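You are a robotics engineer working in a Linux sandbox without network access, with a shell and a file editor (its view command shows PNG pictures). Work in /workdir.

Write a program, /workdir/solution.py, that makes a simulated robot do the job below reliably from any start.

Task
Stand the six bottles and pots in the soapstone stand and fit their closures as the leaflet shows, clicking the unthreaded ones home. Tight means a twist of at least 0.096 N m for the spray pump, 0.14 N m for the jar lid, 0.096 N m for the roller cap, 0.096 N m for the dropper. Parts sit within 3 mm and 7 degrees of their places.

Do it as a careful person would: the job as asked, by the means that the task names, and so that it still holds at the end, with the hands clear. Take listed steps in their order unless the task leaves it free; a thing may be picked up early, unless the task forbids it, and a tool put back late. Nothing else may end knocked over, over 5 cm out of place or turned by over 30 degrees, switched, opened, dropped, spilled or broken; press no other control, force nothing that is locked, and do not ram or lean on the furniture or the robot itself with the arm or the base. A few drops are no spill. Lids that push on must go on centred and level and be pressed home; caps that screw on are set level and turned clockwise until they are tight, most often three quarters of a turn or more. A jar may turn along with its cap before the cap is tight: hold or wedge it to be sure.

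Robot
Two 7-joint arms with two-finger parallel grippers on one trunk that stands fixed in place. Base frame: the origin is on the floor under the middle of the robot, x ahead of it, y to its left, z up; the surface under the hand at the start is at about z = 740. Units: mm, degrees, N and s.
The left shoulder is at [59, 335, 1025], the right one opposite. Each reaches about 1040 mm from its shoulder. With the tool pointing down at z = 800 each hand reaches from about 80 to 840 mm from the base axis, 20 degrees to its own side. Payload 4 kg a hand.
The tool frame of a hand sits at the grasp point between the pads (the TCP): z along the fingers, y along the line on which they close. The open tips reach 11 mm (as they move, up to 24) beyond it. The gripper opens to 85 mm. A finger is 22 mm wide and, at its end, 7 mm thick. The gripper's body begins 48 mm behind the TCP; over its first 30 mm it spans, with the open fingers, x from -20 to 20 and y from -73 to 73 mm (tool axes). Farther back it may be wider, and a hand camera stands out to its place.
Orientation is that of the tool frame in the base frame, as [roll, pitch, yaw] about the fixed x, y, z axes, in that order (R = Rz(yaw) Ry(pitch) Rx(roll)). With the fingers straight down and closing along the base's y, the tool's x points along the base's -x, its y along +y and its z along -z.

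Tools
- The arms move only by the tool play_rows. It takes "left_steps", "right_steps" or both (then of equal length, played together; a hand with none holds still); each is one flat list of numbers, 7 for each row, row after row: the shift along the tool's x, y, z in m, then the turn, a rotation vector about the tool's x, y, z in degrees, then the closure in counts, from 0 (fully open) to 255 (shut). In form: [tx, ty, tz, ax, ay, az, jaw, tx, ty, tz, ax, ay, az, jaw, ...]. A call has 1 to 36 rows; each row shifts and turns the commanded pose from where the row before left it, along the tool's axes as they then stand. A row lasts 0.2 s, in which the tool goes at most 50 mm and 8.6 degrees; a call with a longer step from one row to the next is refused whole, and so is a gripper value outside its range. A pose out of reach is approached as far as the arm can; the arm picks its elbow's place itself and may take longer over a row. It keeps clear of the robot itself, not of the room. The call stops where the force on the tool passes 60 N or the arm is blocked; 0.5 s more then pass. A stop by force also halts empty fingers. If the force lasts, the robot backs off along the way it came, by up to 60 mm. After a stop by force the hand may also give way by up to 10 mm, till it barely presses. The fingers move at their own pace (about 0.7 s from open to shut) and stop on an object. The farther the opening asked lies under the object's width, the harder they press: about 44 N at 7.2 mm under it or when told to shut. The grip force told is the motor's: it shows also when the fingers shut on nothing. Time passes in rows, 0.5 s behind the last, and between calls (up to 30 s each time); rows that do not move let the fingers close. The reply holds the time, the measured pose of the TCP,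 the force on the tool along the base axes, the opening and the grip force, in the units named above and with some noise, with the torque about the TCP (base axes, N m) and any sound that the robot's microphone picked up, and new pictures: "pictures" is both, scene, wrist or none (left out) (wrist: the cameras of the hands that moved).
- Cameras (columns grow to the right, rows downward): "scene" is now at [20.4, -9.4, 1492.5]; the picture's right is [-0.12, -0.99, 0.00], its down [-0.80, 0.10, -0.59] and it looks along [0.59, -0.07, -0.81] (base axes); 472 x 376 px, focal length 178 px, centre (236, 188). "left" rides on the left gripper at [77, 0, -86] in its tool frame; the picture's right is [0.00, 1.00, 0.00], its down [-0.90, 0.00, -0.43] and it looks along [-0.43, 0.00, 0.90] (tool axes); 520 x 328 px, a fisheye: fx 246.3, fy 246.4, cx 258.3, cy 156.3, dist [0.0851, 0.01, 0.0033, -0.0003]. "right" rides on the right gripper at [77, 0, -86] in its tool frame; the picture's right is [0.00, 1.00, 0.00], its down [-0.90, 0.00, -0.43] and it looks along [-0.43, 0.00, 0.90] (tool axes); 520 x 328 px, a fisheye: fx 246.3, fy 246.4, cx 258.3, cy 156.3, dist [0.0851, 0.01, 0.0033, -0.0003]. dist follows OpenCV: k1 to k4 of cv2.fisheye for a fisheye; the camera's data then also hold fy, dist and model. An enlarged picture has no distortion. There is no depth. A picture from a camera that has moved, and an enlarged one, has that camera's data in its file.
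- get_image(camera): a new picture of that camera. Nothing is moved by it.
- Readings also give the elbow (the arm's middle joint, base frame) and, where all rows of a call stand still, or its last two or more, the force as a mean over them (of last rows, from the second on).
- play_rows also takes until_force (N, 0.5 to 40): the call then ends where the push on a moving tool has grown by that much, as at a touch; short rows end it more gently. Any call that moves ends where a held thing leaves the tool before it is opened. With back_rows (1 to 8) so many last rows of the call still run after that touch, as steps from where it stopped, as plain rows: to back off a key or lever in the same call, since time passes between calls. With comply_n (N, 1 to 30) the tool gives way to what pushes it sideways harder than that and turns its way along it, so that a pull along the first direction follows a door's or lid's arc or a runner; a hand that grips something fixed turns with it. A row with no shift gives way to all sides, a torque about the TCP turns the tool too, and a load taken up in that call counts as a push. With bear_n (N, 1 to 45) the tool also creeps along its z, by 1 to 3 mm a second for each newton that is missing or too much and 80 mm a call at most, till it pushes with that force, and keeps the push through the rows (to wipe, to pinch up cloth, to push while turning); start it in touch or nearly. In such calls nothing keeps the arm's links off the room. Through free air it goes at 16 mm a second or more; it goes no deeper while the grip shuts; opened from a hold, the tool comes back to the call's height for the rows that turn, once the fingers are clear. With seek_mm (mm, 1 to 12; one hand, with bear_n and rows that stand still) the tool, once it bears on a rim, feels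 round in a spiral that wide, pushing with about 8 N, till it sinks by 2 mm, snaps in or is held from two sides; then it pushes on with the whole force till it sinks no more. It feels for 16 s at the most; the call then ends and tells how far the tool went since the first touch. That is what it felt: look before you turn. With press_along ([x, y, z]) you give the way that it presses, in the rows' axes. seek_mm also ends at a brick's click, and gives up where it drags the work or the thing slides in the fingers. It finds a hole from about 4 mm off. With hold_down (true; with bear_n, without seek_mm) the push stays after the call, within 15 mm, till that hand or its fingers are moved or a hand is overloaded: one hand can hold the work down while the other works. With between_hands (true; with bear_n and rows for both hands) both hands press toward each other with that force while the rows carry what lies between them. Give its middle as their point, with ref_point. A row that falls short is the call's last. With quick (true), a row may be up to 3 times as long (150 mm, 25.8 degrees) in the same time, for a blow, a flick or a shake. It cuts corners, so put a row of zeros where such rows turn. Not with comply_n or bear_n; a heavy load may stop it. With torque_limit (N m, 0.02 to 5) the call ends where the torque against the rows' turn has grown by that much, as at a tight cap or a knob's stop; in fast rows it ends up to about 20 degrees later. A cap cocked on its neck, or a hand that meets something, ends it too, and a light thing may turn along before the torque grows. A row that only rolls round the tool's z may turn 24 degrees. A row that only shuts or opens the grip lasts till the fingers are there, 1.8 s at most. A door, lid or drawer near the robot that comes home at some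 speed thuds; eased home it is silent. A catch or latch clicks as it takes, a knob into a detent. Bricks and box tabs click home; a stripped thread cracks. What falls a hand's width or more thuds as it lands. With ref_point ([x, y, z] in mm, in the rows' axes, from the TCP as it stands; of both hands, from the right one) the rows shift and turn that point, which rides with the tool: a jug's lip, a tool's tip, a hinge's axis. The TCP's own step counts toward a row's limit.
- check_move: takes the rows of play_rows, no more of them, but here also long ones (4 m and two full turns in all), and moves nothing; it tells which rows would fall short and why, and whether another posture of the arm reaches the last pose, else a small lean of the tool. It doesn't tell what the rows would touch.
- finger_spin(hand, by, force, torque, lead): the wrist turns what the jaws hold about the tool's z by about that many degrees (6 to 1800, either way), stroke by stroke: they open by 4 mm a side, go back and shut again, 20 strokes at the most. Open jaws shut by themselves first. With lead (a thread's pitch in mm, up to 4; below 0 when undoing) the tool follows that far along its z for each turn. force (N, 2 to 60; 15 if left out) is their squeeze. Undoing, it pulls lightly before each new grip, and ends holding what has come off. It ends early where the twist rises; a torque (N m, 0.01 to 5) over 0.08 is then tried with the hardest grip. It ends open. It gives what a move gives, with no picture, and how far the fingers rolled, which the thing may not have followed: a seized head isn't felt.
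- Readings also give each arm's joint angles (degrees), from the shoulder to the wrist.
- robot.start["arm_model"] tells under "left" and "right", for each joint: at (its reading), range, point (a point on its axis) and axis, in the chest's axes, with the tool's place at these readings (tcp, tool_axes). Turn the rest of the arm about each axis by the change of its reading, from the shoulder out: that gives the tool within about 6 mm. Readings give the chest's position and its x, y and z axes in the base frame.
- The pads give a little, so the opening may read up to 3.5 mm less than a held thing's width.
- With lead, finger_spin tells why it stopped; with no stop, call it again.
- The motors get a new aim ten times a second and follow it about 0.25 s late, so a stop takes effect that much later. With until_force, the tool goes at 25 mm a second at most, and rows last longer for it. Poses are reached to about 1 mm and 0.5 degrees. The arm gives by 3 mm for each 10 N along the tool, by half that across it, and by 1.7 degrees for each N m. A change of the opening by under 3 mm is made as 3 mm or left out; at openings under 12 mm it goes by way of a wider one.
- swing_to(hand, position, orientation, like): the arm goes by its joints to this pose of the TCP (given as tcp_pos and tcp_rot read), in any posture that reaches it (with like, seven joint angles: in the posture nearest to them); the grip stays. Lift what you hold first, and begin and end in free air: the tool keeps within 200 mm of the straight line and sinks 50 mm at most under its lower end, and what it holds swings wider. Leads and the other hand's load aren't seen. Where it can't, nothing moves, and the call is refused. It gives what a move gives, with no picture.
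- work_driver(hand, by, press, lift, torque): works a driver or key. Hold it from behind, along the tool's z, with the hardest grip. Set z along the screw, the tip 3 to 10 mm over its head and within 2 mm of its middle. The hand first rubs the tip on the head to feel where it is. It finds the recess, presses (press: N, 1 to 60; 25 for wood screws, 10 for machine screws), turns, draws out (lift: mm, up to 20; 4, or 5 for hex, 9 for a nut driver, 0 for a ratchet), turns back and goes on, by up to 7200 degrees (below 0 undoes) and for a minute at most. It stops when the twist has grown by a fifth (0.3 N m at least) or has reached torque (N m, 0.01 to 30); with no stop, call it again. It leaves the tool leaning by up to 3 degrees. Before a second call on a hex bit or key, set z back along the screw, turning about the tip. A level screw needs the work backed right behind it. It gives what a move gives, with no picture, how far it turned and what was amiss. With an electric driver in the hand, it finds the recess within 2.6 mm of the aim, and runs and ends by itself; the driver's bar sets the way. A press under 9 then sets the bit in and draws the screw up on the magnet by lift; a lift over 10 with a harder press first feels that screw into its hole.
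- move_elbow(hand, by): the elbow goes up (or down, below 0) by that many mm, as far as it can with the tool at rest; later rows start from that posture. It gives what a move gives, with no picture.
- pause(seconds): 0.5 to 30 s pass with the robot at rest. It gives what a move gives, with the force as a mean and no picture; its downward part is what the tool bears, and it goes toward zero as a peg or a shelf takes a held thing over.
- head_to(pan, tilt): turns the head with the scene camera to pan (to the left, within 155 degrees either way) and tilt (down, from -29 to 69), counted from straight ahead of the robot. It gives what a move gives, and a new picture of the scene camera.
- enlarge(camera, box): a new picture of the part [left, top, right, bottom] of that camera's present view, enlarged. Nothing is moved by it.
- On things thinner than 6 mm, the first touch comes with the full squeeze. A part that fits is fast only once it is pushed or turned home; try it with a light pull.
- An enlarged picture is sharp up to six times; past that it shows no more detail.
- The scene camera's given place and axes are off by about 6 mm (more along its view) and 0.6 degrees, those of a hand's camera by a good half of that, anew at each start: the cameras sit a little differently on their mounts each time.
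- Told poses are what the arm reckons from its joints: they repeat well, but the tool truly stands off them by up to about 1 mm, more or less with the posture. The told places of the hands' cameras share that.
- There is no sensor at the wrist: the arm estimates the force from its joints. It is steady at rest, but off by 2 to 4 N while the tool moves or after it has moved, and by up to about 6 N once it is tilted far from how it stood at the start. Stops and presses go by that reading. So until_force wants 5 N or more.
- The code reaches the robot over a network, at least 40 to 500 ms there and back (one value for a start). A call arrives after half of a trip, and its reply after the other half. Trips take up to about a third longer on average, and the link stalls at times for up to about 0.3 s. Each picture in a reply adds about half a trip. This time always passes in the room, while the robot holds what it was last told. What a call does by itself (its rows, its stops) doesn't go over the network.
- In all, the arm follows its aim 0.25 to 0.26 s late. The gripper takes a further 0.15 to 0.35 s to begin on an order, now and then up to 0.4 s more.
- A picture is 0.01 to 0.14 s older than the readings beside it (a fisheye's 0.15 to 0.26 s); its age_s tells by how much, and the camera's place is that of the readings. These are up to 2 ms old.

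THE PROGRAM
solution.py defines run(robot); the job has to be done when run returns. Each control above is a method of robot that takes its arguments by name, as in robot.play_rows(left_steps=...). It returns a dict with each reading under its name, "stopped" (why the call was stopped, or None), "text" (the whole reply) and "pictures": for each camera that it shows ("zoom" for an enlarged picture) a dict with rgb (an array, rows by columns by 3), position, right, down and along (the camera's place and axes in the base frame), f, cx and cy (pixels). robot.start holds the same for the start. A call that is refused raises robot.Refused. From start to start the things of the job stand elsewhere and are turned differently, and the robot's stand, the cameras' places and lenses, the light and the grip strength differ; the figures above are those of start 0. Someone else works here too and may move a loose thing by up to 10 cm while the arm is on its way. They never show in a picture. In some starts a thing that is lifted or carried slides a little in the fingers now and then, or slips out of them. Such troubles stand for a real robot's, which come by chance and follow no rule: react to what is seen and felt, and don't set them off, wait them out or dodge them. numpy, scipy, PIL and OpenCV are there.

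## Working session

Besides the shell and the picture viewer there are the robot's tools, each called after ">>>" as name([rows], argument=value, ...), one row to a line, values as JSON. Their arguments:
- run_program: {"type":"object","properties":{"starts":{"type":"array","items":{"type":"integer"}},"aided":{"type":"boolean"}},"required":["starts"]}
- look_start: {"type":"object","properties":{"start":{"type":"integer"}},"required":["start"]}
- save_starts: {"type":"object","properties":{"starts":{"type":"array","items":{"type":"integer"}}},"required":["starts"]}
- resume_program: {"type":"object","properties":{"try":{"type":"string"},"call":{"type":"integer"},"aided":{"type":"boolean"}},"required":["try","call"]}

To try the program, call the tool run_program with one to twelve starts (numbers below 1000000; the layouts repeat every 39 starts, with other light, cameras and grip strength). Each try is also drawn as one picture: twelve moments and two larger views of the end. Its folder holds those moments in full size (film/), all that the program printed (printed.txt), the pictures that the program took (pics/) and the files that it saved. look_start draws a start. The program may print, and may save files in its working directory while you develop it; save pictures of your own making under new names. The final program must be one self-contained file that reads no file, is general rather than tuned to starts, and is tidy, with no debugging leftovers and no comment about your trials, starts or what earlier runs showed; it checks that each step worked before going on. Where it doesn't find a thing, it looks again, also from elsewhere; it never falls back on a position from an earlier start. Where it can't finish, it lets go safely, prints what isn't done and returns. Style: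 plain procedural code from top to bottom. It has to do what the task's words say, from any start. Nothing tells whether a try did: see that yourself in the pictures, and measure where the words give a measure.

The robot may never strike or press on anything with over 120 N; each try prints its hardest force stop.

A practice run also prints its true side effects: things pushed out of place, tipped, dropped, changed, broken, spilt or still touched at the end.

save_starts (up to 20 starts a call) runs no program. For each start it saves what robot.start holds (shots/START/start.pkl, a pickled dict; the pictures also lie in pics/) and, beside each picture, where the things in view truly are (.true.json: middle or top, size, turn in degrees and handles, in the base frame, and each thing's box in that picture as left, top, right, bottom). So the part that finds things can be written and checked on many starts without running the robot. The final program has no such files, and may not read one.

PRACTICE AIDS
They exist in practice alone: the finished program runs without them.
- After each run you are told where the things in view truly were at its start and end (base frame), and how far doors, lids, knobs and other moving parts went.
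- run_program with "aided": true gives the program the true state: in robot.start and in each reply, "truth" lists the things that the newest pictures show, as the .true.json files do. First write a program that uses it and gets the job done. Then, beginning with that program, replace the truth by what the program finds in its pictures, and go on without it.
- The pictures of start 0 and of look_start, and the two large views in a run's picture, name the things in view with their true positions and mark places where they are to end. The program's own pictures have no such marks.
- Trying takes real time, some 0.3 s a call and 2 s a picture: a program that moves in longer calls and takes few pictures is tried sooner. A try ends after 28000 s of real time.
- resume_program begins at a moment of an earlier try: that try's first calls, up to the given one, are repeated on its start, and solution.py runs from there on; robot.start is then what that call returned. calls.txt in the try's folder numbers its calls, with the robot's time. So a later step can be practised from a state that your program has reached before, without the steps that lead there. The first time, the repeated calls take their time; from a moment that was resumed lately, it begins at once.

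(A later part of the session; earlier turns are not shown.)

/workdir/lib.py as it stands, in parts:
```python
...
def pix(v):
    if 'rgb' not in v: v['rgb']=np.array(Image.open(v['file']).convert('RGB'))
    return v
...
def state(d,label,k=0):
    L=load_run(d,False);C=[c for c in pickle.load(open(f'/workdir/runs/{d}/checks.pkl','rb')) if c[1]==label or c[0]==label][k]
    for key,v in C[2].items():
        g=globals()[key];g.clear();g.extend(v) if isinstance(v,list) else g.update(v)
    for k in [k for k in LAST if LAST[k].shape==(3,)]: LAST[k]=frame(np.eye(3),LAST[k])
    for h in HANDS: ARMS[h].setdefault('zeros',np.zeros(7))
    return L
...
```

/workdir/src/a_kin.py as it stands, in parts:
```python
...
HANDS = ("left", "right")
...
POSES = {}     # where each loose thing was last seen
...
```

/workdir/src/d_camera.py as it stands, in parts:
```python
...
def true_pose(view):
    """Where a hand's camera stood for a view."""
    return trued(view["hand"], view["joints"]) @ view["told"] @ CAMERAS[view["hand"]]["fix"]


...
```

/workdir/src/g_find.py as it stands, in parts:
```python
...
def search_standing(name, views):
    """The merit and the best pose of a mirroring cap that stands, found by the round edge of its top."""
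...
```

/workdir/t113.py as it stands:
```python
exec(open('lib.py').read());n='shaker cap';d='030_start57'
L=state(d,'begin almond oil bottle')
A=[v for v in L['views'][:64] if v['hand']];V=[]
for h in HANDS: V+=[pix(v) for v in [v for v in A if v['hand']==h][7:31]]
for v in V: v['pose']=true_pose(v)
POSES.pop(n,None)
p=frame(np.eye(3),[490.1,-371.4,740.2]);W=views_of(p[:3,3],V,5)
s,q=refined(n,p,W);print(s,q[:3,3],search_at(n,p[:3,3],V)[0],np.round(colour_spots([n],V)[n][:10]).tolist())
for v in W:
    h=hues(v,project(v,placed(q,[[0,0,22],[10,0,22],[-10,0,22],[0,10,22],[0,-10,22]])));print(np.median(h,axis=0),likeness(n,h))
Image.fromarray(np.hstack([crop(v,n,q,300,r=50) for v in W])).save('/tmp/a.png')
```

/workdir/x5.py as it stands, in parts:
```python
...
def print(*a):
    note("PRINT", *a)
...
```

```bash
cd /workdir && sed -i 's/;print(POSES.get(n)\[:3,2:\].T)//' t113.py && python t113.py; sed -n 1,110p src/b_shapes.py
```

```text
0.40386923879420616 [ 491.86 -371.86  739.74] 0.4031863747774334 [[636.0, 355.0], [495.0, -338.0], [597.0, -251.0], [804.0, 22.0], [723.0, 1.0], [654.0, -251.0], [540.0, -245.0], [804.0, -71.0], [723.0, 355.0], [357.0, 31.0]]
[ 0.38 -0.62  0.14  0.  ] [0.12 0.09 0.1  0.1  0.11]
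[ 0.16 -0.25  0.19  0.  ] [0.01 0.02 0.01 0.05 0.  ]
[ 0.26 -0.38  0.    0.  ] [0.14 0.13 0.13 0.15 0.12]
[ 0.24 -0.34  0.05  0.  ] [0.13 0.12 0.1  0.13 0.11]
[ 0.44 -0.72  0.26  0.  ] [0.13 0.11 0.12 0.1  0.12]


def bottle(half, shoulder, neck, height):
    """Outline of a square bottle as rings (height, half width, corner radius)."""
    corner = 0.48 * half
    return [(0, half - 2, corner - 1), (2, half, corner), (shoulder - 4.5, half, corner),
            (shoulder - 1.3, half - 1.4, corner), (shoulder, neck, neck), (height, neck, neck)]


def lathed(*profile):
    """Outline of a round thing from (height, radius) pairs."""
    return [(z, r, r) for z, r in profile]


PARTS = {
    "almond oil bottle": dict(rings=bottle(16, 54.5, 8.6, 68), mouth=(68, 6)),
    "roller bottle": dict(rings=bottle(13, 59.5, 8.1, 72), mouth=(72, 6)),
    "rose water bottle": dict(rings=bottle(18, 72.5, 8.6, 86), mouth=(86, 6)),
    "powder shaker": dict(rings=bottle(21, 51, 16.7, 62), mouth=(62, 14.3)),
    "kohl pot": dict(rings=bottle(15, 32, 7.7, 40), mouth=(40, 4.1)),
    "cream jar": dict(rings=bottle(24, 23.7, 21.2, 34), mouth=(34, 18)),
    "spray pump": dict(rings=lathed((0, 1.5), (54, 1.5), (59, 4.3), (62, 4.3), (62, 13), (77.3, 13), (79.5, 11),
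                                    (79.5, 10), (85, 10), (86, 9), (86, 2), (94, 2))),
    "spray nozzle": dict(rings=lathed((0, 7.5), (12.5, 7.5), (14, 6.2)), mouth=(0, 3)),
    "spray cap": dict(rings=lathed((0, 13), (24, 13), (26, 11.3)), mouth=(0, 11)),
    "roller ball insert": dict(rings=lathed((0, 4.3), (1.5, 5.7), (7, 5.7), (7, 8.5), (9.5, 8.5), (9.5, 7.25),
                                            (16.5, 7.25), (18.3, 5.5), (18.3, 4.2), (20, 3), (21, 0.8))),
    "roller cap": dict(rings=lathed((0, 11.8), (28.3, 11.8), (30, 10.3)), mouth=(0, 10)),
    "dropper": dict(rings=lathed((0, 1.5), (10, 3.2), (46, 3.2), (46, 12.4), (62, 12.4), (64, 10.5), (64, 8),
                                 (66, 8), (68, 6.3), (82, 7), (88.5, 5), (90, 3))),
    "inner disc": dict(rings=lathed((0, 17), (3, 18), (3, 20.5), (5, 20.5), (5, 5.8), (13, 5.8), (14, 5))),
    "jar lid": dict(rings=lathed((0, 25), (22, 25), (24, 23.3)), mouth=(0, 22.5)),
    "kohl stick": dict(rings=lathed((0, 1.1), (2, 1.5), (20, 1.5), (24, 3.6), (28, 3.6), (28, 7.2), (41, 7.2),
                                    (44.5, 4), (49.5, 5), (55, 0.3))),
    "sifter": dict(rings=lathed((0, 13), (1.5, 14), (6, 14), (6, 17), (13, 17), (14, 16.2))),
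    "shaker cap": dict(rings=lathed((0, 21), (20, 21), (22, 19.4)), mouth=(0, 18)),
}
SLEEVES = {"long sleeve": (78, 8.8, 4.7), "middle sleeve": (62, 8.6, 4), "short sleeve": (32, 8, 4),
           "ring": (10, 10.2, 6.2)}
SLEEVE_FLOOR = 3.5    # how high the tip of a part is when it stands in its sleeve
PARTS.update({name: dict(rings=lathed((0, radius), (high, radius)), mouth=(high, bore))
              for name, (high, radius, bore) in SLEEVES.items()})

# A colour is a stretch between two tints, taken against the stand's, and a tolerance.
WHITE = (0.01, 0.07, 0.06, -0.02, 0.05)
GOLD = (0.08, -0.62, 0.3, -1.0, 0.1)
WOOD = (0.12, -0.2, 0.22, -0.36, 0.06)
COLOURS = {"almond oil bottle": (0.45, -0.3, 0.6, -0.9, 0.08), "roller bottle": (-0.12, 0.45, -0.45, 0.85, 0.15),
           "rose water bottle": (0.4, 0.18, 0.62, 0.28, 0.08), "powder shaker": (0.17, -0.7, 0.4, -1.8, 0.12),
           "kohl pot": (0, 0.1, 0.04, 0.03, 0.12), "cream jar": (0.02, 0.05, 0.07, -0.15, 0.05), "spray pump": WHITE,
           "spray nozzle": (0.85, 0.36, 1.35, 0.65, 0.13), "spray cap": (0.17, 0.13, 0.25, 0.09, 0.05),
           "roller ball insert": WHITE, "roller cap": (-0.08, 0.1, 0.08, -0.02, 0.06), "dropper": (0, 0.1, 0.04, 0.03, 0.12),
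           "inner disc": (-0.22, -0.15, -0.36, -0.27, 0.06), "jar lid": GOLD, "kohl stick": GOLD, "sifter": WHITE,
           "shaker cap": (0.42, -0.3, 0.75, -0.9, 0.09), "label": (0.03, -0.08, 0.14, -0.22, 0.07),
           "towel": (0.15, 0.2, 0.8, 0.3, 0.085), **dict.fromkeys(SLEEVES, WOOD)}
LABELLED = ("almond oil bottle", "roller bottle", "rose water bottle", "powder shaker", "kohl pot")
DARK = ("kohl pot", "dropper")
POINTED = ("kohl stick", "roller ball insert")
MIRRORING = ("roller cap",)
SLEEVED = {"spray pump": "long sleeve", "dropper": "middle sleeve", "kohl stick": "short sleeve", "roller ball insert": "ring"}
POCKETS = {"almond oil bottle": (82, 38), "roller bottle": (0, 38), "rose water bottle": (-82, 38),
           "powder shaker": (82, -30), "kohl pot": (0, -30), "cream jar": (-82, -30)}
# Stretches along its axis by which each part may be gripped.
GRIPS = {"almond oil bottle": [(2, 50), (56, 68)], "roller bottle": [(2, 55), (61, 72)],
         "rose water bottle": [(2, 68), (74, 86)], "powder shaker": [(2, 46), (53, 62)],
         "kohl pot": [(2, 27), (33, 40)], "cream jar": [(2, 19), (25, 34)], "spray pump": [(62, 77)],
         "spray nozzle": [(0, 12.5)], "spray cap": [(0, 24)], "roller ball insert": [(7, 16.5)],
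         "roller cap": [(0, 28)], "dropper": [(46, 62)], "inner disc": [(6.3, 13), (1, 5)], "jar lid": [(0, 22)],
         "kohl stick": [(28, 41)], "sifter": [(6, 13)], "shaker cap": [(0, 20)]}
# In the leaflet's order: what each closure goes on, its height on that when home, and its twist in N m if threaded.
SEATS = {"spray pump": ("rose water bottle", 11, 0.096), "spray nozzle": ("spray pump", 87, 0),
         "spray cap": ("spray pump", 79, 0), "roller ball insert": ("roller bottle", 65, 0),
         "roller cap": ("roller bottle", 61, 0.096), "dropper": ("almond oil bottle", 9, 0.096),
         "inner disc": ("cream jar", 30, 0), "jar lid": ("cream jar", 25, 0.14), "kohl stick": ("kohl pot", 12, 0),
         "sifter": ("powder shaker", 56, 0), "shaker cap": ("powder shaker", 53, 0)}
STAND = {"half": (125, 70), "high": 23, "depth": 13}
BOARD = {"half": (150, 140), "high": 10, "rim": 4}
TOWEL = {"high": 62, "rounds": [f"towel {number}" for number in range(14)]}
LEAFLET = {"half": 210, "high": 310, "lean": 12}


def prism(pose, half_x, half_y, low, high, corner=0.0):
    """A rounded box along a pose's z, as one row: axes, centre, half sizes, corner radius."""
    centre = placed(pose, [0, 0, (low + high) / 2])
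    return np.r_[pose[:3, :3].ravel(), centre, half_x, half_y, (high - low) / 2, corner]


def prism_distance(points, prisms):
    """Signed distances of points (..., n, 3) from prisms (..., 16)."""
    axes = prisms[..., :9].reshape(prisms.shape[:-1] + (3, 3))
    local = np.abs((points - prisms[..., None, 9:12]) @ axes) - prisms[..., None, 12:15]
    corner = prisms[..., None, 15]
    x, y, z = local[..., 0] + corner, local[..., 1] + corner, local[..., 2]
    side = np.hypot(np.maximum(x, 0), np.maximum(y, 0)) + np.minimum(np.maximum(x, y), 0) - corner
    return np.hypot(np.maximum(side, 0), np.maximum(z, 0)) + np.minimum(np.maximum(side, z), 0)


def blocked(points, directions, prisms, margin=0.0):
    """Which rays from points along directions run into one of the prisms."""
    if len(prisms) == 0:
        return np.zeros(len(points), bool)
    axes, half = prisms[:, :9].reshape(-1, 3, 3), prisms[:, None, 12:15] + margin
    start, way = (points - prisms[:, None, 9:12]) @ axes, directions @ axes + 1e-9
    ends = (-half - start) / way, (half - start) / way
    near, far = np.minimum(*ends).max(axis=2), np.maximum(*ends).min(axis=2)
    radius = (np.linalg.norm(prisms[:, 12:14] - prisms[:, 15:], axis=1) + prisms[:, 15] + margin)[:, None]
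    start, way = start[..., :2], way[..., :2]
    speed = (way * way).sum(axis=2) + 1e-12
    middle = -(start * way).sum(axis=2) / speed
    spread = middle ** 2 - ((start * start).sum(axis=2) - radius ** 2) / speed
```

View /tmp/a.png

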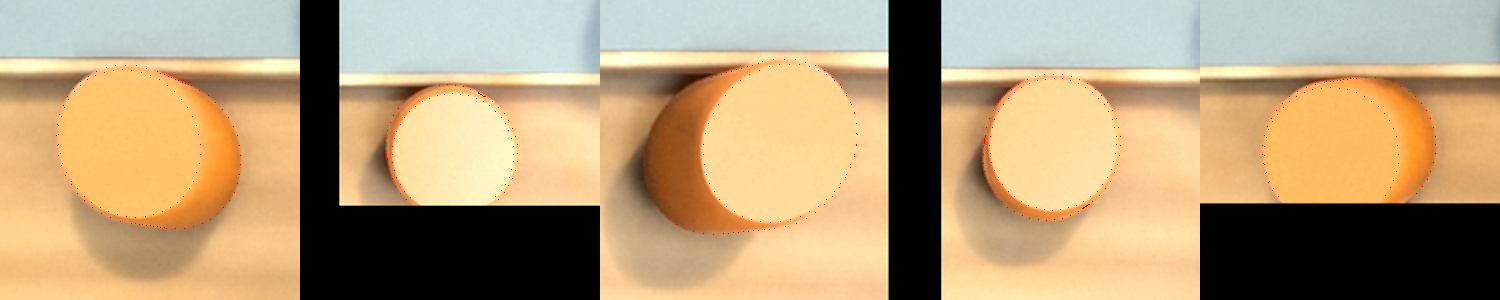

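```bash
cd /workdir && sed -n 266,349p src/g_find.py; grep -n "shaker cap" runs/030_start57/notes.txt | cut -c1-220 | head -30
```

```text
        shown = np.nonzero(inside(view, pixels))[0]
        shown = shown[~blocked(points[shown], view["pose"][:3, 3] - points[shown], ROOM["fixtures"]["leaflet"][None])]
        cells.append(shown[~covered(view, None, pixels[shown], 2.5)])
        shades.append(hues(view, pixels[cells[-1]]))
    cells, shades = np.concatenate(cells), np.concatenate(shades)
    counts = np.bincount(cells, minlength=len(points)) + 0.5
    unlike = np.where(is_over(points, POSES["stand"], np.add(STAND["half"], 4))[cells],
                      np.clip((shades[:, 3] - 0.02) / 0.04, 0, 1) * np.clip(np.hypot(*shades[:, :2].T) / 0.07, 0, 1), 1)
    return {name: (np.bincount(cells, likeness(name, shades) * unlike ** (np.hypot(*COLOURS[name][:2]) < 0.15), len(points))
                   / counts).reshape(grid.shape[:2]) for name in names}


def colour_spots(names, views):
    """For each thing, the places on the table where the views agree on its colour."""
    step = 3
    grid = table_grid(step, 19)
    behind, aside, _ = placed(inverse(ROOM["leaflet"]), grid).transpose(2, 0, 1)
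    free = (behind < 0) | (np.abs(aside) > LEAFLET["half"] + 4)
    grid[is_over(grid, POSES["stand"], STAND["half"]), 2] += 12
    in_pocket = sum(is_over(grid, home(name), PARTS[name]["radius"] + 8) for name in POCKETS if name not in DONE)
    on_board = sum(is_over(grid, pose, np.subtract(BOARD["half"], 16)) for pose in ROOM["boards"].values())
    on_towel = prism_distance(grid.reshape(-1, 3), towel_rounds()).min(axis=0, initial=99).reshape(free.shape) < 0
    spots = {}
    for name, votes in colour_votes(names, views, grid).items():
        votes *= free * np.where(on_towel, 0.3, 1)
        votes *= on_board if name in SLEEVES else np.where(in_pocket, 0.2, 1)
        shape = PARTS[name]
        found = []
        for size in {shape["radius"], max(shape["radius"], 0.5 * shape["height"] * shape["square"])}:
            near, wide = (ndimage.gaussian_filter(votes, 0.55 * size / step * k) for k in (1, 3))
            peak = near - 0.7 * wide
            tops = (peak == ndimage.maximum_filter(peak, 5)) & (peak > max(0.02, 0.2 * peak.max()))
            found += zip(peak[tops] / max(peak.max(), 1e-6), grid[tops, :2])
        spots[name] = []
        for _, place in sorted(found, key=lambda pair: -pair[0]):
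            if all(np.linalg.norm(place - earlier) > 7 for earlier in spots[name]):
                spots[name].append(place)
    return spots


def find_towel(views):
    """Note the crumpled towel as a heap of upright rounds."""
    step = 3
    grid = table_grid(step, 22)
    patches = blobs(ndimage.gaussian_filter(colour_votes(["towel"], views, grid)["towel"], 1) > 0.35, 1000)
    if patches:
        left = ndimage.binary_fill_holes(ndimage.binary_closing(patches[0], iterations=5) | patches[0])
        depth = step * ndimage.distance_transform_edt(left)
        for name in TOWEL["rounds"]:
            cell = np.unravel_index((depth * (left + 0.001)).argmax(), depth.shape)
            radius = depth[cell] + 3
            ROOM["fixtures"][name] = prism(frame(np.eye(3), [*grid[cell][:2], ROOM["top"]]), radius, radius,
                                           -TOWEL["high"], TOWEL["high"], radius)
            left &= np.linalg.norm(grid - grid[cell], axis=2) > radius


def overlap(name, pose):
    """How deep a thing at a pose would be inside the others."""
    rows = [row for thing, at in POSES.items() if thing not in (name, "stand") for row in part_prisms(thing, at)]
    shape = PARTS[name]
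    points = placed(pose, np.r_[shape["skin"][::3], np.linspace(0, shape["height"], 12)[:, None] * UP])
    return -prism_distance(points, np.array([*rows, ROOM["fixtures"]["leaflet"]])).min()


def search(names, views):
    """Look for things in views and note those found, the plainest first; returns the places left in doubt."""
    for enough, tries in ((0.42, 3), (0.3, 6), (0.18, 10)):
        found, spots = [], colour_spots([name for name in names if name not in POSES], views)
        for name, places in spots.items():
            least, sleeve = 0.45, SLEEVED.get(name)
            for place in [POSES[sleeve][:3, 3]] if sleeve in POSES else spots.get(sleeve, [])[:tries] * (tries > 3):
                found.append((*search_sleeve(name, place, views), name, True))
            if name in MIRRORING and tries > 3:
                found.append((*search_standing(name, views), name, False))
            for place in places[:tries]:
                found.append((*search_at(name, place, views, least), name, False))
                least = max(least, found[-1][0] + 0.15)
        found.sort(key=lambda entry: -entry[0] * PARTS[entry[2]]["radius"] ** 0.3)
        for score, pose, name, sleeved in found:
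            if name not in POSES and (score > max(enough, 0.35) if sleeved else score > enough and overlap(name, pose) < 3.5):
                POSES[name] = pose
                if sleeved:
                    POSES.setdefault(SLEEVED[name], shifted(pose, -SLEEVE_FLOOR * UP))
    return [(name, pose) for score, pose, name, _ in found if name not in POSES and score > 0 and overlap(name, pose) < 6]
2:155 205s v64 missing (shaker cap)
356:1388 2348s v364 review drops shaker cap
420:1615 2708s v423 CHECKPOINT begin shaker cap
421:1627 2721s v427 inspect shaker cap -0.25 <[ 690.  -255.6  760.4] t90.0> (-0.52 -0.25)
422:1642 2741s v432 hunt shaker cap None None (<[ 828.  -269.2  761. ] t89.9> <[ 545.6 -224.   785.5] t96.7>)
423:1654 2757s v436 inspect shaker cap -0.28 <[ 834.6 -292.3  761. ] t90.1> (-0.36 -0.28)
424:1668 2775s v440 inspect shaker cap -0.35 <[ 531.3 -232.   773.9] t90.7> (-0.50 -0.35)
425:1763 2857s v486 hunt shaker cap 35 None ()
426:1852 2946s v528 hunt shaker cap -35 None ()
427:1953 3044s v576 hunt shaker cap 0 None ()
428:1953 3044s v576 SETBACK shaker cap the shaker cap is nowhere to be seen
429:1953 3044s v576 PRINT Setback: the shaker cap is nowhere to be seen.
431:1962 3063s v579 CHECKPOINT begin shaker cap
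432:1974 3075s v583 inspect shaker cap -0.30 <[ 700.2 -252.7  754.2] t80.4> (-0.30 -0.30)
433:1989 3094s v588 hunt shaker cap None None (<[ 800.3 -287.8  767.5] t57.7>)
434:2001 3115s v592 inspect shaker cap -0.28 <[ 812.9 -292.9  760.7] t90.0> (-0.42 -0.28)
435:2095 3202s v638 hunt shaker cap 35 None ()
436:2182 3287s v680 hunt shaker cap -35 None ()
437:2281 3382s v728 hunt shaker cap 0 None ()
438:2281 3382s v728 SETBACK shaker cap the shaker cap is nowhere to be seen
439:2281 3382s v728 PRINT Setback: the shaker cap is nowhere to be seen.
441:2291 3401s v731 CHECKPOINT begin shaker cap
442:2303 3415s v735 inspect shaker cap -0.23 <[ 677.7 -231.6  783.1] t85.4> (-0.36 -0.23)
443:2318 3434s v740 hunt shaker cap None <[ 822.8 -290.7  766.3] t91.3> ()
444:2330 3451s v744 inspect shaker cap -0.30 <[ 834.1 -289.5  761. ] t90.1> (-0.41 -0.30)
445:2425 3537s v790 hunt shaker cap 35 None ()
446:2513 3625s v832 hunt shaker cap -35 None ()
447:2612 3715s v880 hunt shaker cap 0 None ()
448:2612 3715s v880 SETBACK shaker cap the shaker cap is nowhere to be seen
449:2612 3715s v880 PRINT Setback: the shaker cap is nowhere to be seen.
```

```bash
cd /workdir && cat > t114.py <<'E'
exec(open('lib.py').read());n='shaker cap';d='030_start57'
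L=state(d,'begin almond oil bottle')
A=[v for v in L['views'][:64] if v['hand']];V=[]
for h in HANDS: V+=[pix(v) for v in [v for v in A if v['hand']==h][7:31]]
for v in V: v['pose']=true_pose(v)
for n in ['shaker cap','jar lid','spray cap','spray nozzle','sifter','inner disc']:
    old=POSES.pop(n,None);t=time.time()
    s,p=search_standing(n,V);print(n,round(s,2),p[:3,3],p[2,2].round(2),None if old is None else (old[:3,3],old[2,2].round(2)),round(time.time()-t,1))
    if old is not None: POSES[n]=old
E
python t114.py; cat src/j_hands.py; sed -n 217,356p src/i_plan.py
```

```text
shaker cap 0.4 [ 491.86 -371.86  739.74] 1.0 None 2.3
jar lid -0.21 [ 488.65 -373.8   740.09] 1.0 (array([761.25, -36.09, 739.39]), np.float64(1.0)) 2.0
spray cap 0.61 [738.2   34.09 739.77] 1.0 (array([738.21,  34.09, 739.76]), np.float64(1.0)) 2.5
spray nozzle 0.57 [603.55 306.2  750.01] 1.0 (array([603.56, 306.21, 750.01]), np.float64(1.0)) 2.0
sifter 0.6 [ 482.52 -478.04  740.15] 1.0 (array([ 482.52, -478.03,  740.15]), np.float64(1.0)) 2.1
inner disc 0.81 [684.44 177.17 751.  ] 1.0 (array([684.44, 177.17, 751.  ]), np.float64(1.0)) 2.0


def squeeze(hand, size, firm=False):
    """Close the jaws on a part: lightly on a wide one unless told to be firm, and hard on a narrow one."""
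    set_jaws(hand, 0 if firm or size <= 20 else size - 3.5)
    if not size - 5 < width(hand) < size + 3.5:
        raise Setback(f"the jaws closed to {width(hand):.0f} mm on {size:.0f} mm")


def centred(held, level, roll):
    """A part's pose in the tool frame once the jaws have closed on it at some height along its axis."""
    point = placed(held, UP * level)
    axis = unit(held[:3, 2] * [1, 0, 1])
    across = unit(np.cross(axis, [0, 1, 0]))
    sides = [np.c_[across, np.cross(axis, across), axis] @ turn(UP * spin) for spin in range(roll, 360, 90)]
    rotation = max(sides, key=lambda side: side[:, 0] @ held[:3, 0])
    return frame(rotation, point * [1, 0, 1] - rotation @ UP * level)


def reach_round(hand, name, pose):
    """Bring the open fingers round a part."""
    if feel(hand, pose, 9) > 2.5:
        raise Setback(f"the fingers met something on the way to the {name}")


def pick(name, plan):
    """Take hold of a part, after a last look at it."""
    hand, grip, start = plan["hand"], plan["grip"], plan["start"]
    engage(hand)
    set_jaws(hand, plan["size"] + plan["play"])
    travel(hand, backed(start @ grip, BACK), plan["posture"])
    settle()
    centre, radius = bounds(name, start)
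    view = photograph(hand, ball(centre, radius + 8))
    pose = fit(name, start, [view], (3, 2, 1.2), (1.5, 1.5, 0.4, 0.4, 0.4, 0.8))
    note("last look", name, merit(name, pose, [view]), pose[:3, 3] - start[:3, 3], turn_between(start, pose))
    if merit(name, pose, [view]) < 0.4 * plausible(name):
        SNAGS.append(start @ grip)
        raise Setback(f"the {name} is not where it was")
    try:
        reach_round(hand, name, pose @ grip)
        note("arrive", (inverse(pose @ grip) @ tool(hand))[:3, 3], turn_between(pose @ grip, tool(hand)))
        squeeze(hand, plan["size"], plan["firm"])
    except Setback:
        SNAGS.append(pose @ grip)
        set_jaws(hand, plan["size"] + plan["play"])
        feel(hand, backed(pose @ grip, BACK), 20)
        raise
    note("grip", name, plan["size"], width(hand), NOW[hand + "_finger_force"], NOW[hand + "_wrist_force"])
    held = centred(inverse(tool(hand)) @ pose, placed(grip, UP * (tip_reach(plan["size"]) - 6))[2], roll_of(name, start))
    if not PARTS[name]["square"]:
        held = max(spun(held, 4), key=lambda option: option[:3, 0] @ grip[0, :3])
    HELD[hand], GRIPPED[hand], TAKEN[hand] = (name, held), held, tool(hand) @ held
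    del POSES[name]


def is_empty(hand):
    """Whether the jaws hold nothing; if they have gone slack, they are closed further to be sure."""
    if JAWS[hand] > 0 and NOW[hand + "_finger_force"] < 8:
        set_jaws(hand, 0)
    return width(hand) < 5


def check_hold(hand, also=np.zeros((0, 3))):
    """Look at the part in the hand and note how it sits there, slid or not; returns the view.

    A slide along the line of sight hardly shows, so it takes more to be believed."""
    name, held = HELD[hand][0], GRIPPED[hand]
    settle()
    if is_empty(hand):
        raise Setback(f"the {name} has slipped out")
    was, axes = tool(hand) @ held, tool(hand)[:3, :3]
    centre, radius = bounds(name, was)
    view = photograph(hand, np.r_[ball(centre, radius + 6), also])
    pose = fit(name, was, [view], (3, 2, 1.2), (1, 0.4, 1, 0.5, 1.5, 0.5), axes)
    best = first = (merit(name, pose, [view]), pose)
    sinking = unit(axes[:, 1] * axes[2, 1] - UP)
    doubt = 0.1 + 0.16 * (sinking @ unit(centre - view["pose"][:3, 3])) ** 8
    pivot = frame(np.eye(3), placed(tool(hand), UP * (tip_reach(width(hand)) - 8)))
    for slide, twist in itertools.product(range(0, 33, 4), (0, -8, 8)):
        if slide > 12 and best[0] > plausible(name):
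            break
        guess = shifted(pivot @ frame(turn(axes[:, 1] * twist), [0, 0, 0]) @ inverse(pivot) @ was, slide * sinking)
        pose = fit(name, guess, [view], (4, 3, 2, 1.2), (2, 0.4, 2, 0.5, 3, 0.5), axes)
        score = merit(name, pose, [view]) - doubt - 0.012 * angle_between(pose[:3, 2], was[:3, 2])
        if score > max(best[0], plausible(name)):
            best = (score, pose)
    new = inverse(tool(hand)) @ best[1]
    note("hold", name, first[0], best[0], placed(new, PARTS[name]["middle"]) - placed(held, PARTS[name]["middle"]),
         held[:3, :3] @ turn_between(held, new), width(hand))
    if np.linalg.norm(placed(new, PARTS[name]["middle"]) - placed(held, PARTS[name]["middle"])) > 1.8:
        GRIPPED[hand] = new
    HELD[hand] = view["held"] = (name, new)
    return view


def let_go(hand):
    """Open the jaws a little and draw the hand back."""
    if is_empty(hand):
        raise Setback(f"the {HELD[hand][0]} has slipped out")
    name, held = HELD.pop(hand)
    POSES[name] = tool(hand) @ held
    set_jaws(hand, min(85, width(hand) + 9))
    glide(hand, backed(tool(hand), BACK), 15)


def lift(hand):
    name, held = HELD[hand]
    glide(hand, shifted(tool(hand), UP * lift_height(name, tool(hand) @ held)), 10)


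def carry(hand, goal, rise, near):
    """Bring the part in the hand to some height over a goal, in a posture near a given one."""
    over = shifted(goal @ inverse(HELD[hand][1]), UP * rise)
    posture, cost = (row[0] for row in best_postures(hand, [over], near, obstacles(hand)))
    travel(hand, over, posture if np.isfinite(cost) else None)


def put_down(hand, goal):
    """Set the part in the hand down on what is below it, at about a goal."""
    check_hold(hand)
    goal = goal @ inverse(HELD[hand][1])
    feel(hand, shifted(goal, UP * 8), 14, 5)
    touched = feel(hand, shifted(goal, -UP * 12), 6, 1.5)
    note("put down", touched, tool(hand)[:3, 3] - goal[:3, 3])
    let_go(hand)


def take(name, plan, rise):
    """Pick a part up and bring it over the goal of a plan."""
    hand = plan["hand"]
    pick(name, plan)
    lift(hand)
    check_hold(hand)
    try:
        carry(hand, plan["goal"], rise, plan["over"])
    except Setback:
        SNAGS.append(plan["start"] @ plan["grip"])
        raise


def park(name, plan):
    take(name, plan, 25)
    put_down(plan["hand"], plan["goal"])
    POSES[name] = plan["rest"]


def nudge(name, plan):
    """Push a part along the table with the shut fingers; the same push is not tried again soon."""
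    hand, start, way = plan["hand"], plan["pose"], unit(plan["push"])
    SNAGS.append(start)
    engage(hand)
    set_jaws(hand, 0)
    travel(hand, backed(start, BACK), plan["posture"])
    if feel(hand, start, 7) < 2.5:
        if feel(hand, shifted(tool(hand), plan["push"] + 4 * way), 8, 3) < np.linalg.norm(plan["push"]) / 2:
            POSES[name] = plan["rest"]
        glide(hand, shifted(tool(hand), -3 * way + UP), 5)
    note("nudged", name, plan["push"], (tool(hand) - start)[:3, 3])
    glide(hand, backed(tool(hand), BACK), 15)


def drag(name, plan):
    """Pinch a part and draw it along the table."""
    pick(name, plan)
    feel(plan["hand"], shifted(tool(plan["hand"]), plan["push"] + 0.5 * UP), 10, 4)
    let_go(plan["hand"])


def recover():
    """After a setback, leave both hands empty and in free air."""
    for hand in list(HELD):
        name = HELD[hand][0]
        try:
            settle()
            if not is_empty(hand):
                lift(hand)
                carry(hand, TAKEN[hand], 25, angles(hand))
                put_down(hand, TAKEN[hand])
        except Setback:
            settle()
        if hand in HELD and not is_empty(hand):
            feel(hand, shifted(tool(hand), UP * (ROOM["top"] - tool(hand)[2, 3])), 6)
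            POSES[name] = tool(hand) @ HELD.pop(hand)[1]
            set_jaws(hand, min(85, width(hand) + 9))
        elif hand in HELD:
            POSES[name] = tool(hand) @ HELD.pop(hand)[1]
            forget(name)
    for hand in HANDS:
        if tool(hand)[2, 3] < ROOM["top"] + 150:
            feel(hand, shifted(tool(hand), UP * 60), 15)
def grips_at(name, pose, skip, most_lean, play_room, pinching=False):
    """The tool poses that grip a part at a pose, its widths there, and for each hand the costs and postures."""
    grips, sizes, grip_cost = grip_table(name, roll_of(name, pose), pinching)
    starts = pose[None] if PARTS[name]["square"] else spun(pose, 12)
    picks, sizes = (starts[:, None] @ grips).reshape(-1, 4, 4), np.tile(sizes, len(starts))
    cost = room_costs(picks, sizes, [name, *skip], most_lean, play_room, 1.2 * pinching) + np.tile(grip_cost, len(starts))
    return picks, sizes, {hand: reach_costs(hand, picks, cost) for hand in HANDS}


def grip_ease(name, pose, skip=(), most_lean=50, play_room=13):
    """From 0 up: how many and how good the grips are that a part at a pose allows."""
    reaches = grips_at(name, pose, skip, most_lean, play_room)[2]
    return np.exp(-np.minimum(*(cost for cost, _ in reaches.values())) / 4).sum()


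def touches(name, tips, way):
    """Tool poses in which the shut fingers, coming along a direction toward some points, are about to touch a part."""
    fingers, own = hand_points(0), np.array(part_prisms(name, POSES[name]))
    leans = [np.eye(3)] + [turn(lean * turn(UP * side)[:, 0]) for lean in (18, 33, 47) for side in range(0, 360, 30)]
    heading, ends = np.degrees(np.arctan2(way[1], way[0])), corners(frame(np.eye(3), UP * tip_reach(0)), (11, 7.3))
    rotations = [lean @ hand_down(heading + yaw) for lean in leans for yaw in range(0, 360, 90)]
    poses = np.array([frame(rotation, tip - 80 * way - rotation[:, 2] * tip_reach(0) * [1, 1, 0] - UP * (ends @ rotation[2]).min())
                      for rotation in rotations for tip in tips]).reshape(-1, 4, 4)
    for _ in range(8 * bool(len(poses))):
        gaps = nearest(poses, fingers[:6], own)
        poses[:, :3, 3] += way * (gaps.min(axis=1, keepdims=True) - 3)
    return poses[(gaps[:, :4].min(axis=1) < 4) & (nearest(poses, fingers[6:], own, 5).min(axis=1) > 4)] if len(poses) else poses


def push_costs(name, poses, push):
    """What it costs for the shut fingers to come to each pose and go on by a push."""
    fingers, others, own = hand_points(0), obstacles(skip=[name]), np.array(part_prisms(name, POSES[name]))
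    cost = lean_of(poses) / 12 + (poses[:, 2, 3] + poses[:, 2, 2] * tip_reach(0) - ROOM["top"]) / 5
    for snag in SNAGS:
        cost += 8 * (np.linalg.norm(poses[:, :3, 3] - snag[:3, 3], axis=1) < 10)
    steps = [(frame(np.eye(3), share * (push + 4 * unit(push))), 0, others) for share in (0, 1, 0.5, 0.25, 0.75)]
    for shift, back, prisms in steps + [(np.eye(4), back, np.r_[others, own]) for back in (20, BACK)]:
        todo = np.nonzero(np.isfinite(cost))[0]
        if len(todo):
            gaps = nearest(shift @ backed(poses[todo], back), fingers, prisms, 8)
            cost[todo] += np.where(gaps.min(axis=1) < 1.5, np.inf, (8 - gaps[:, 4:].min(axis=1)) / 16)
    return cost


def shoved(name, start, push):
    """Where the shut fingers, going some way from a pose, leave a part as it slides and turns; None if it gets jammed."""
    pose, shape, others = POSES[name], PARTS[name], obstacles(skip=[name])
    gaps = prism_distance(placed(pose, shape["skin"]) + 1.5 * UP, others).min(axis=1)
    others, sunk = others[gaps < 60], np.r_[np.minimum(gaps[gaps < 60], 0), 0, 0, 0, 0]
    for share in np.repeat(np.linspace(0, 1, 16), 3):
        prisms = np.r_[others, [prism(shifted(start, share * push + 1.5 * UP) @ box[0], *box[1:]) for box in gripper_boxes(0)[:4]]]
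        skin, middle = placed(pose, shape["skin"]) + 1.5 * UP, placed(pose, shape["middle"])
        gaps = prism_distance(skin, prisms) - sunk[:, None]
        row, point = np.unravel_index(gaps.argmin(), gaps.shape)
        if gaps.min() < 0:
            ahead, behind = prism_distance(skin[point] + [[[1, 0, 0], [0, 1, 0]], [[-1, 0, 0], [0, -1, 0]]], prisms[row])
            normal = unit(np.r_[ahead - behind, 0] + 0.01 * unit(push))
            if row < len(others) and gaps.min() < -0.5 and normal @ unit(push) < -0.3:
                return None
            lever, spread = np.cross(skin[point] - middle, normal)[2], (0.5 * shape["extent"]) ** 2
            slide = min(-gaps.min(), 3) / (1 + lever ** 2 / spread)
            pose = frame(turn(UP * np.degrees(slide * lever / spread)), middle + slide * normal) @ shifted(pose, -middle)
    return pose if gaps.min() > -1.5 else None


def prospect(name, pose):
    """How good it is for a part to lie at a pose: easy to grip, or at least in the open and within easy reach."""
    flat = rested(name, pose)
    pose = pose if flat is None else flat
    skin, others = placed(pose, PARTS[name]["skin"]), obstacles(skip=[name, "table", "stand", "leaflet's foot", *ROOM["boards"]])
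    room = np.min([prism_distance(skin + rise * UP, others).min(axis=0) for rise in range(0, 200, 40)], axis=0)
    openness = np.sqrt(np.clip(room, 0, 80)) - np.maximum(0, np.linalg.norm(skin[:, :2], axis=1) - 760) / 25
    return 2 * np.log(grip_ease(name, pose) + 0.3 * grip_ease(name, pose, (), 65, 7) + 0.02) + np.percentile(openness, (10, 75)).mean()


def nudges(name):
    """The pushes with the shut fingers that a part allows."""
    skin, middle = (placed(POSES[name], PARTS[name][points]) for points in ("skin", "middle"))
    bottom, top = np.percentile(skin[:, 2], (0, 100))
    tips = np.array([[*middle[:2], level + 2.5] for level in floors(middle, 60) if bottom - 3 < level < top - 6]).reshape(-1, 3)
    options = []
    for way in [turn(UP * heading)[:, 0] for heading in range(0, 360, 18)]:
        right, left = np.percentile((skin - middle) @ np.cross(UP, way), (0, 100))
        for aside in (0, right + 3, left - 3):
            poses = touches(name, tips + aside * np.cross(UP, way), way)
            for length in (20, 45) if len(poses) else ():
                cost = push_costs(name, poses, way * length)
                choices = [(price[k], hand, poses[k], joints[k]) for hand in HANDS
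                           for price, joints in [reach_costs(hand, poses, cost)] for k in np.nonzero(np.isfinite(price))[0]]
                for price, hand, pose, near in sorted(choices, key=lambda choice: choice[0])[:1]:
                    rest = shoved(name, pose, way * (length + 4))
                    if rest is not None and np.linalg.norm(placed(rest, PARTS[name]["skin"]) - skin, axis=1).max() > 8:
                        options.append({"cost": price / 2 + (aside != 0) + length / 20, "worth": prospect(name, rest), "hand": hand,
                                        "pose": pose, "posture": near, "push": way * length, "rest": rest, "size": 0, "play": 0})
    return options


def drags(name):
    """The moves along the table that a part allows when it is pinched by whatever of it can be reached."""
    picks, sizes, reaches = grips_at(name, POSES[name], (), 65, 5, True)
    choices = sorted([(cost[k], hand, k, joints[k]) for hand, (cost, joints) in reaches.items()
                      for k in np.nonzero(np.isfinite(cost))[0]], key=lambda choice: choice[0])[:8]
    skin, others = placed(POSES[name], PARTS[name]["skin"]) + 1.5 * UP, obstacles(skip=[name])
    least = np.minimum(prism_distance(skin, others).min(axis=1), 1.5) - 0.7
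    options = []
    for heading, length in itertools.product(range(0, 360, 18), (30, 60)) if choices else ():
        steps = np.linspace(0.1, 1, 10)[:, None] * turn(UP * heading)[:, 0] * length
        if all((prism_distance(skin + step, others).min(axis=1) > least).all() for step in steps):
            for price, hand, k, near in choices:
                if nearest(np.array([shifted(picks[k], step) for step in steps]), hand_points(sizes[k] + 5), others).min() > 0:
                    rest = shifted(POSES[name], steps[-1])
                    options.append({"cost": price / 4 + length / 30, "worth": prospect(name, rest), "hand": hand, "pose": picks[k],
                                    "posture": near, "push": steps[-1], "rest": rest, "size": sizes[k], "play": 5,
                                    "start": POSES[name], "grip": inverse(POSES[name]) @ picks[k], "firm": True})
                    break
    return options


def shifts(name):
    """All pushes and drags that a part allows, the most promising first."""
    return sorted(nudges(name) + drags(name), key=lambda option: option["cost"] - option["worth"])


def plan_shift(name):
    """A push or drag that brings a part to where it is easier to grip, at once or after another one; or None."""
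    here, plans = POSES[name], []
    for plan in shifts(name)[:40]:
        hand, pose, end = plan["hand"], plan["pose"], shifted(plan["pose"], plan["push"])
        if any(np.linalg.norm(placed(plan["rest"] - chosen["rest"], PARTS[name]["skin"]), axis=1).max() < 15 for chosen in plans):
            continue
        stops = way_in(hand, pose, plan["posture"], [end, backed(end, BACK), end, pose, backed(pose, BACK)])
        if stops and free_way(hand, (tool(hand), angles(hand)), stops[-1], hand_points(plan["size"] + plan["play"]), obstacles(hand)):
            plans.append(dict(plan, posture=stops[-1][1]))
            if plan["worth"] > 3 or len(plans) == 4:
                break
    for plan in plans if len(plans) > 1 else ():
        POSES[name] = plan["rest"]
        plan["worth"] = max([plan["worth"]] + [then["worth"] - then["cost"] - 2 for then in shifts(name)[:1]])
        POSES[name] = here
    return min(plans, key=lambda plan: plan["cost"] - plan["worth"], default=None)
```

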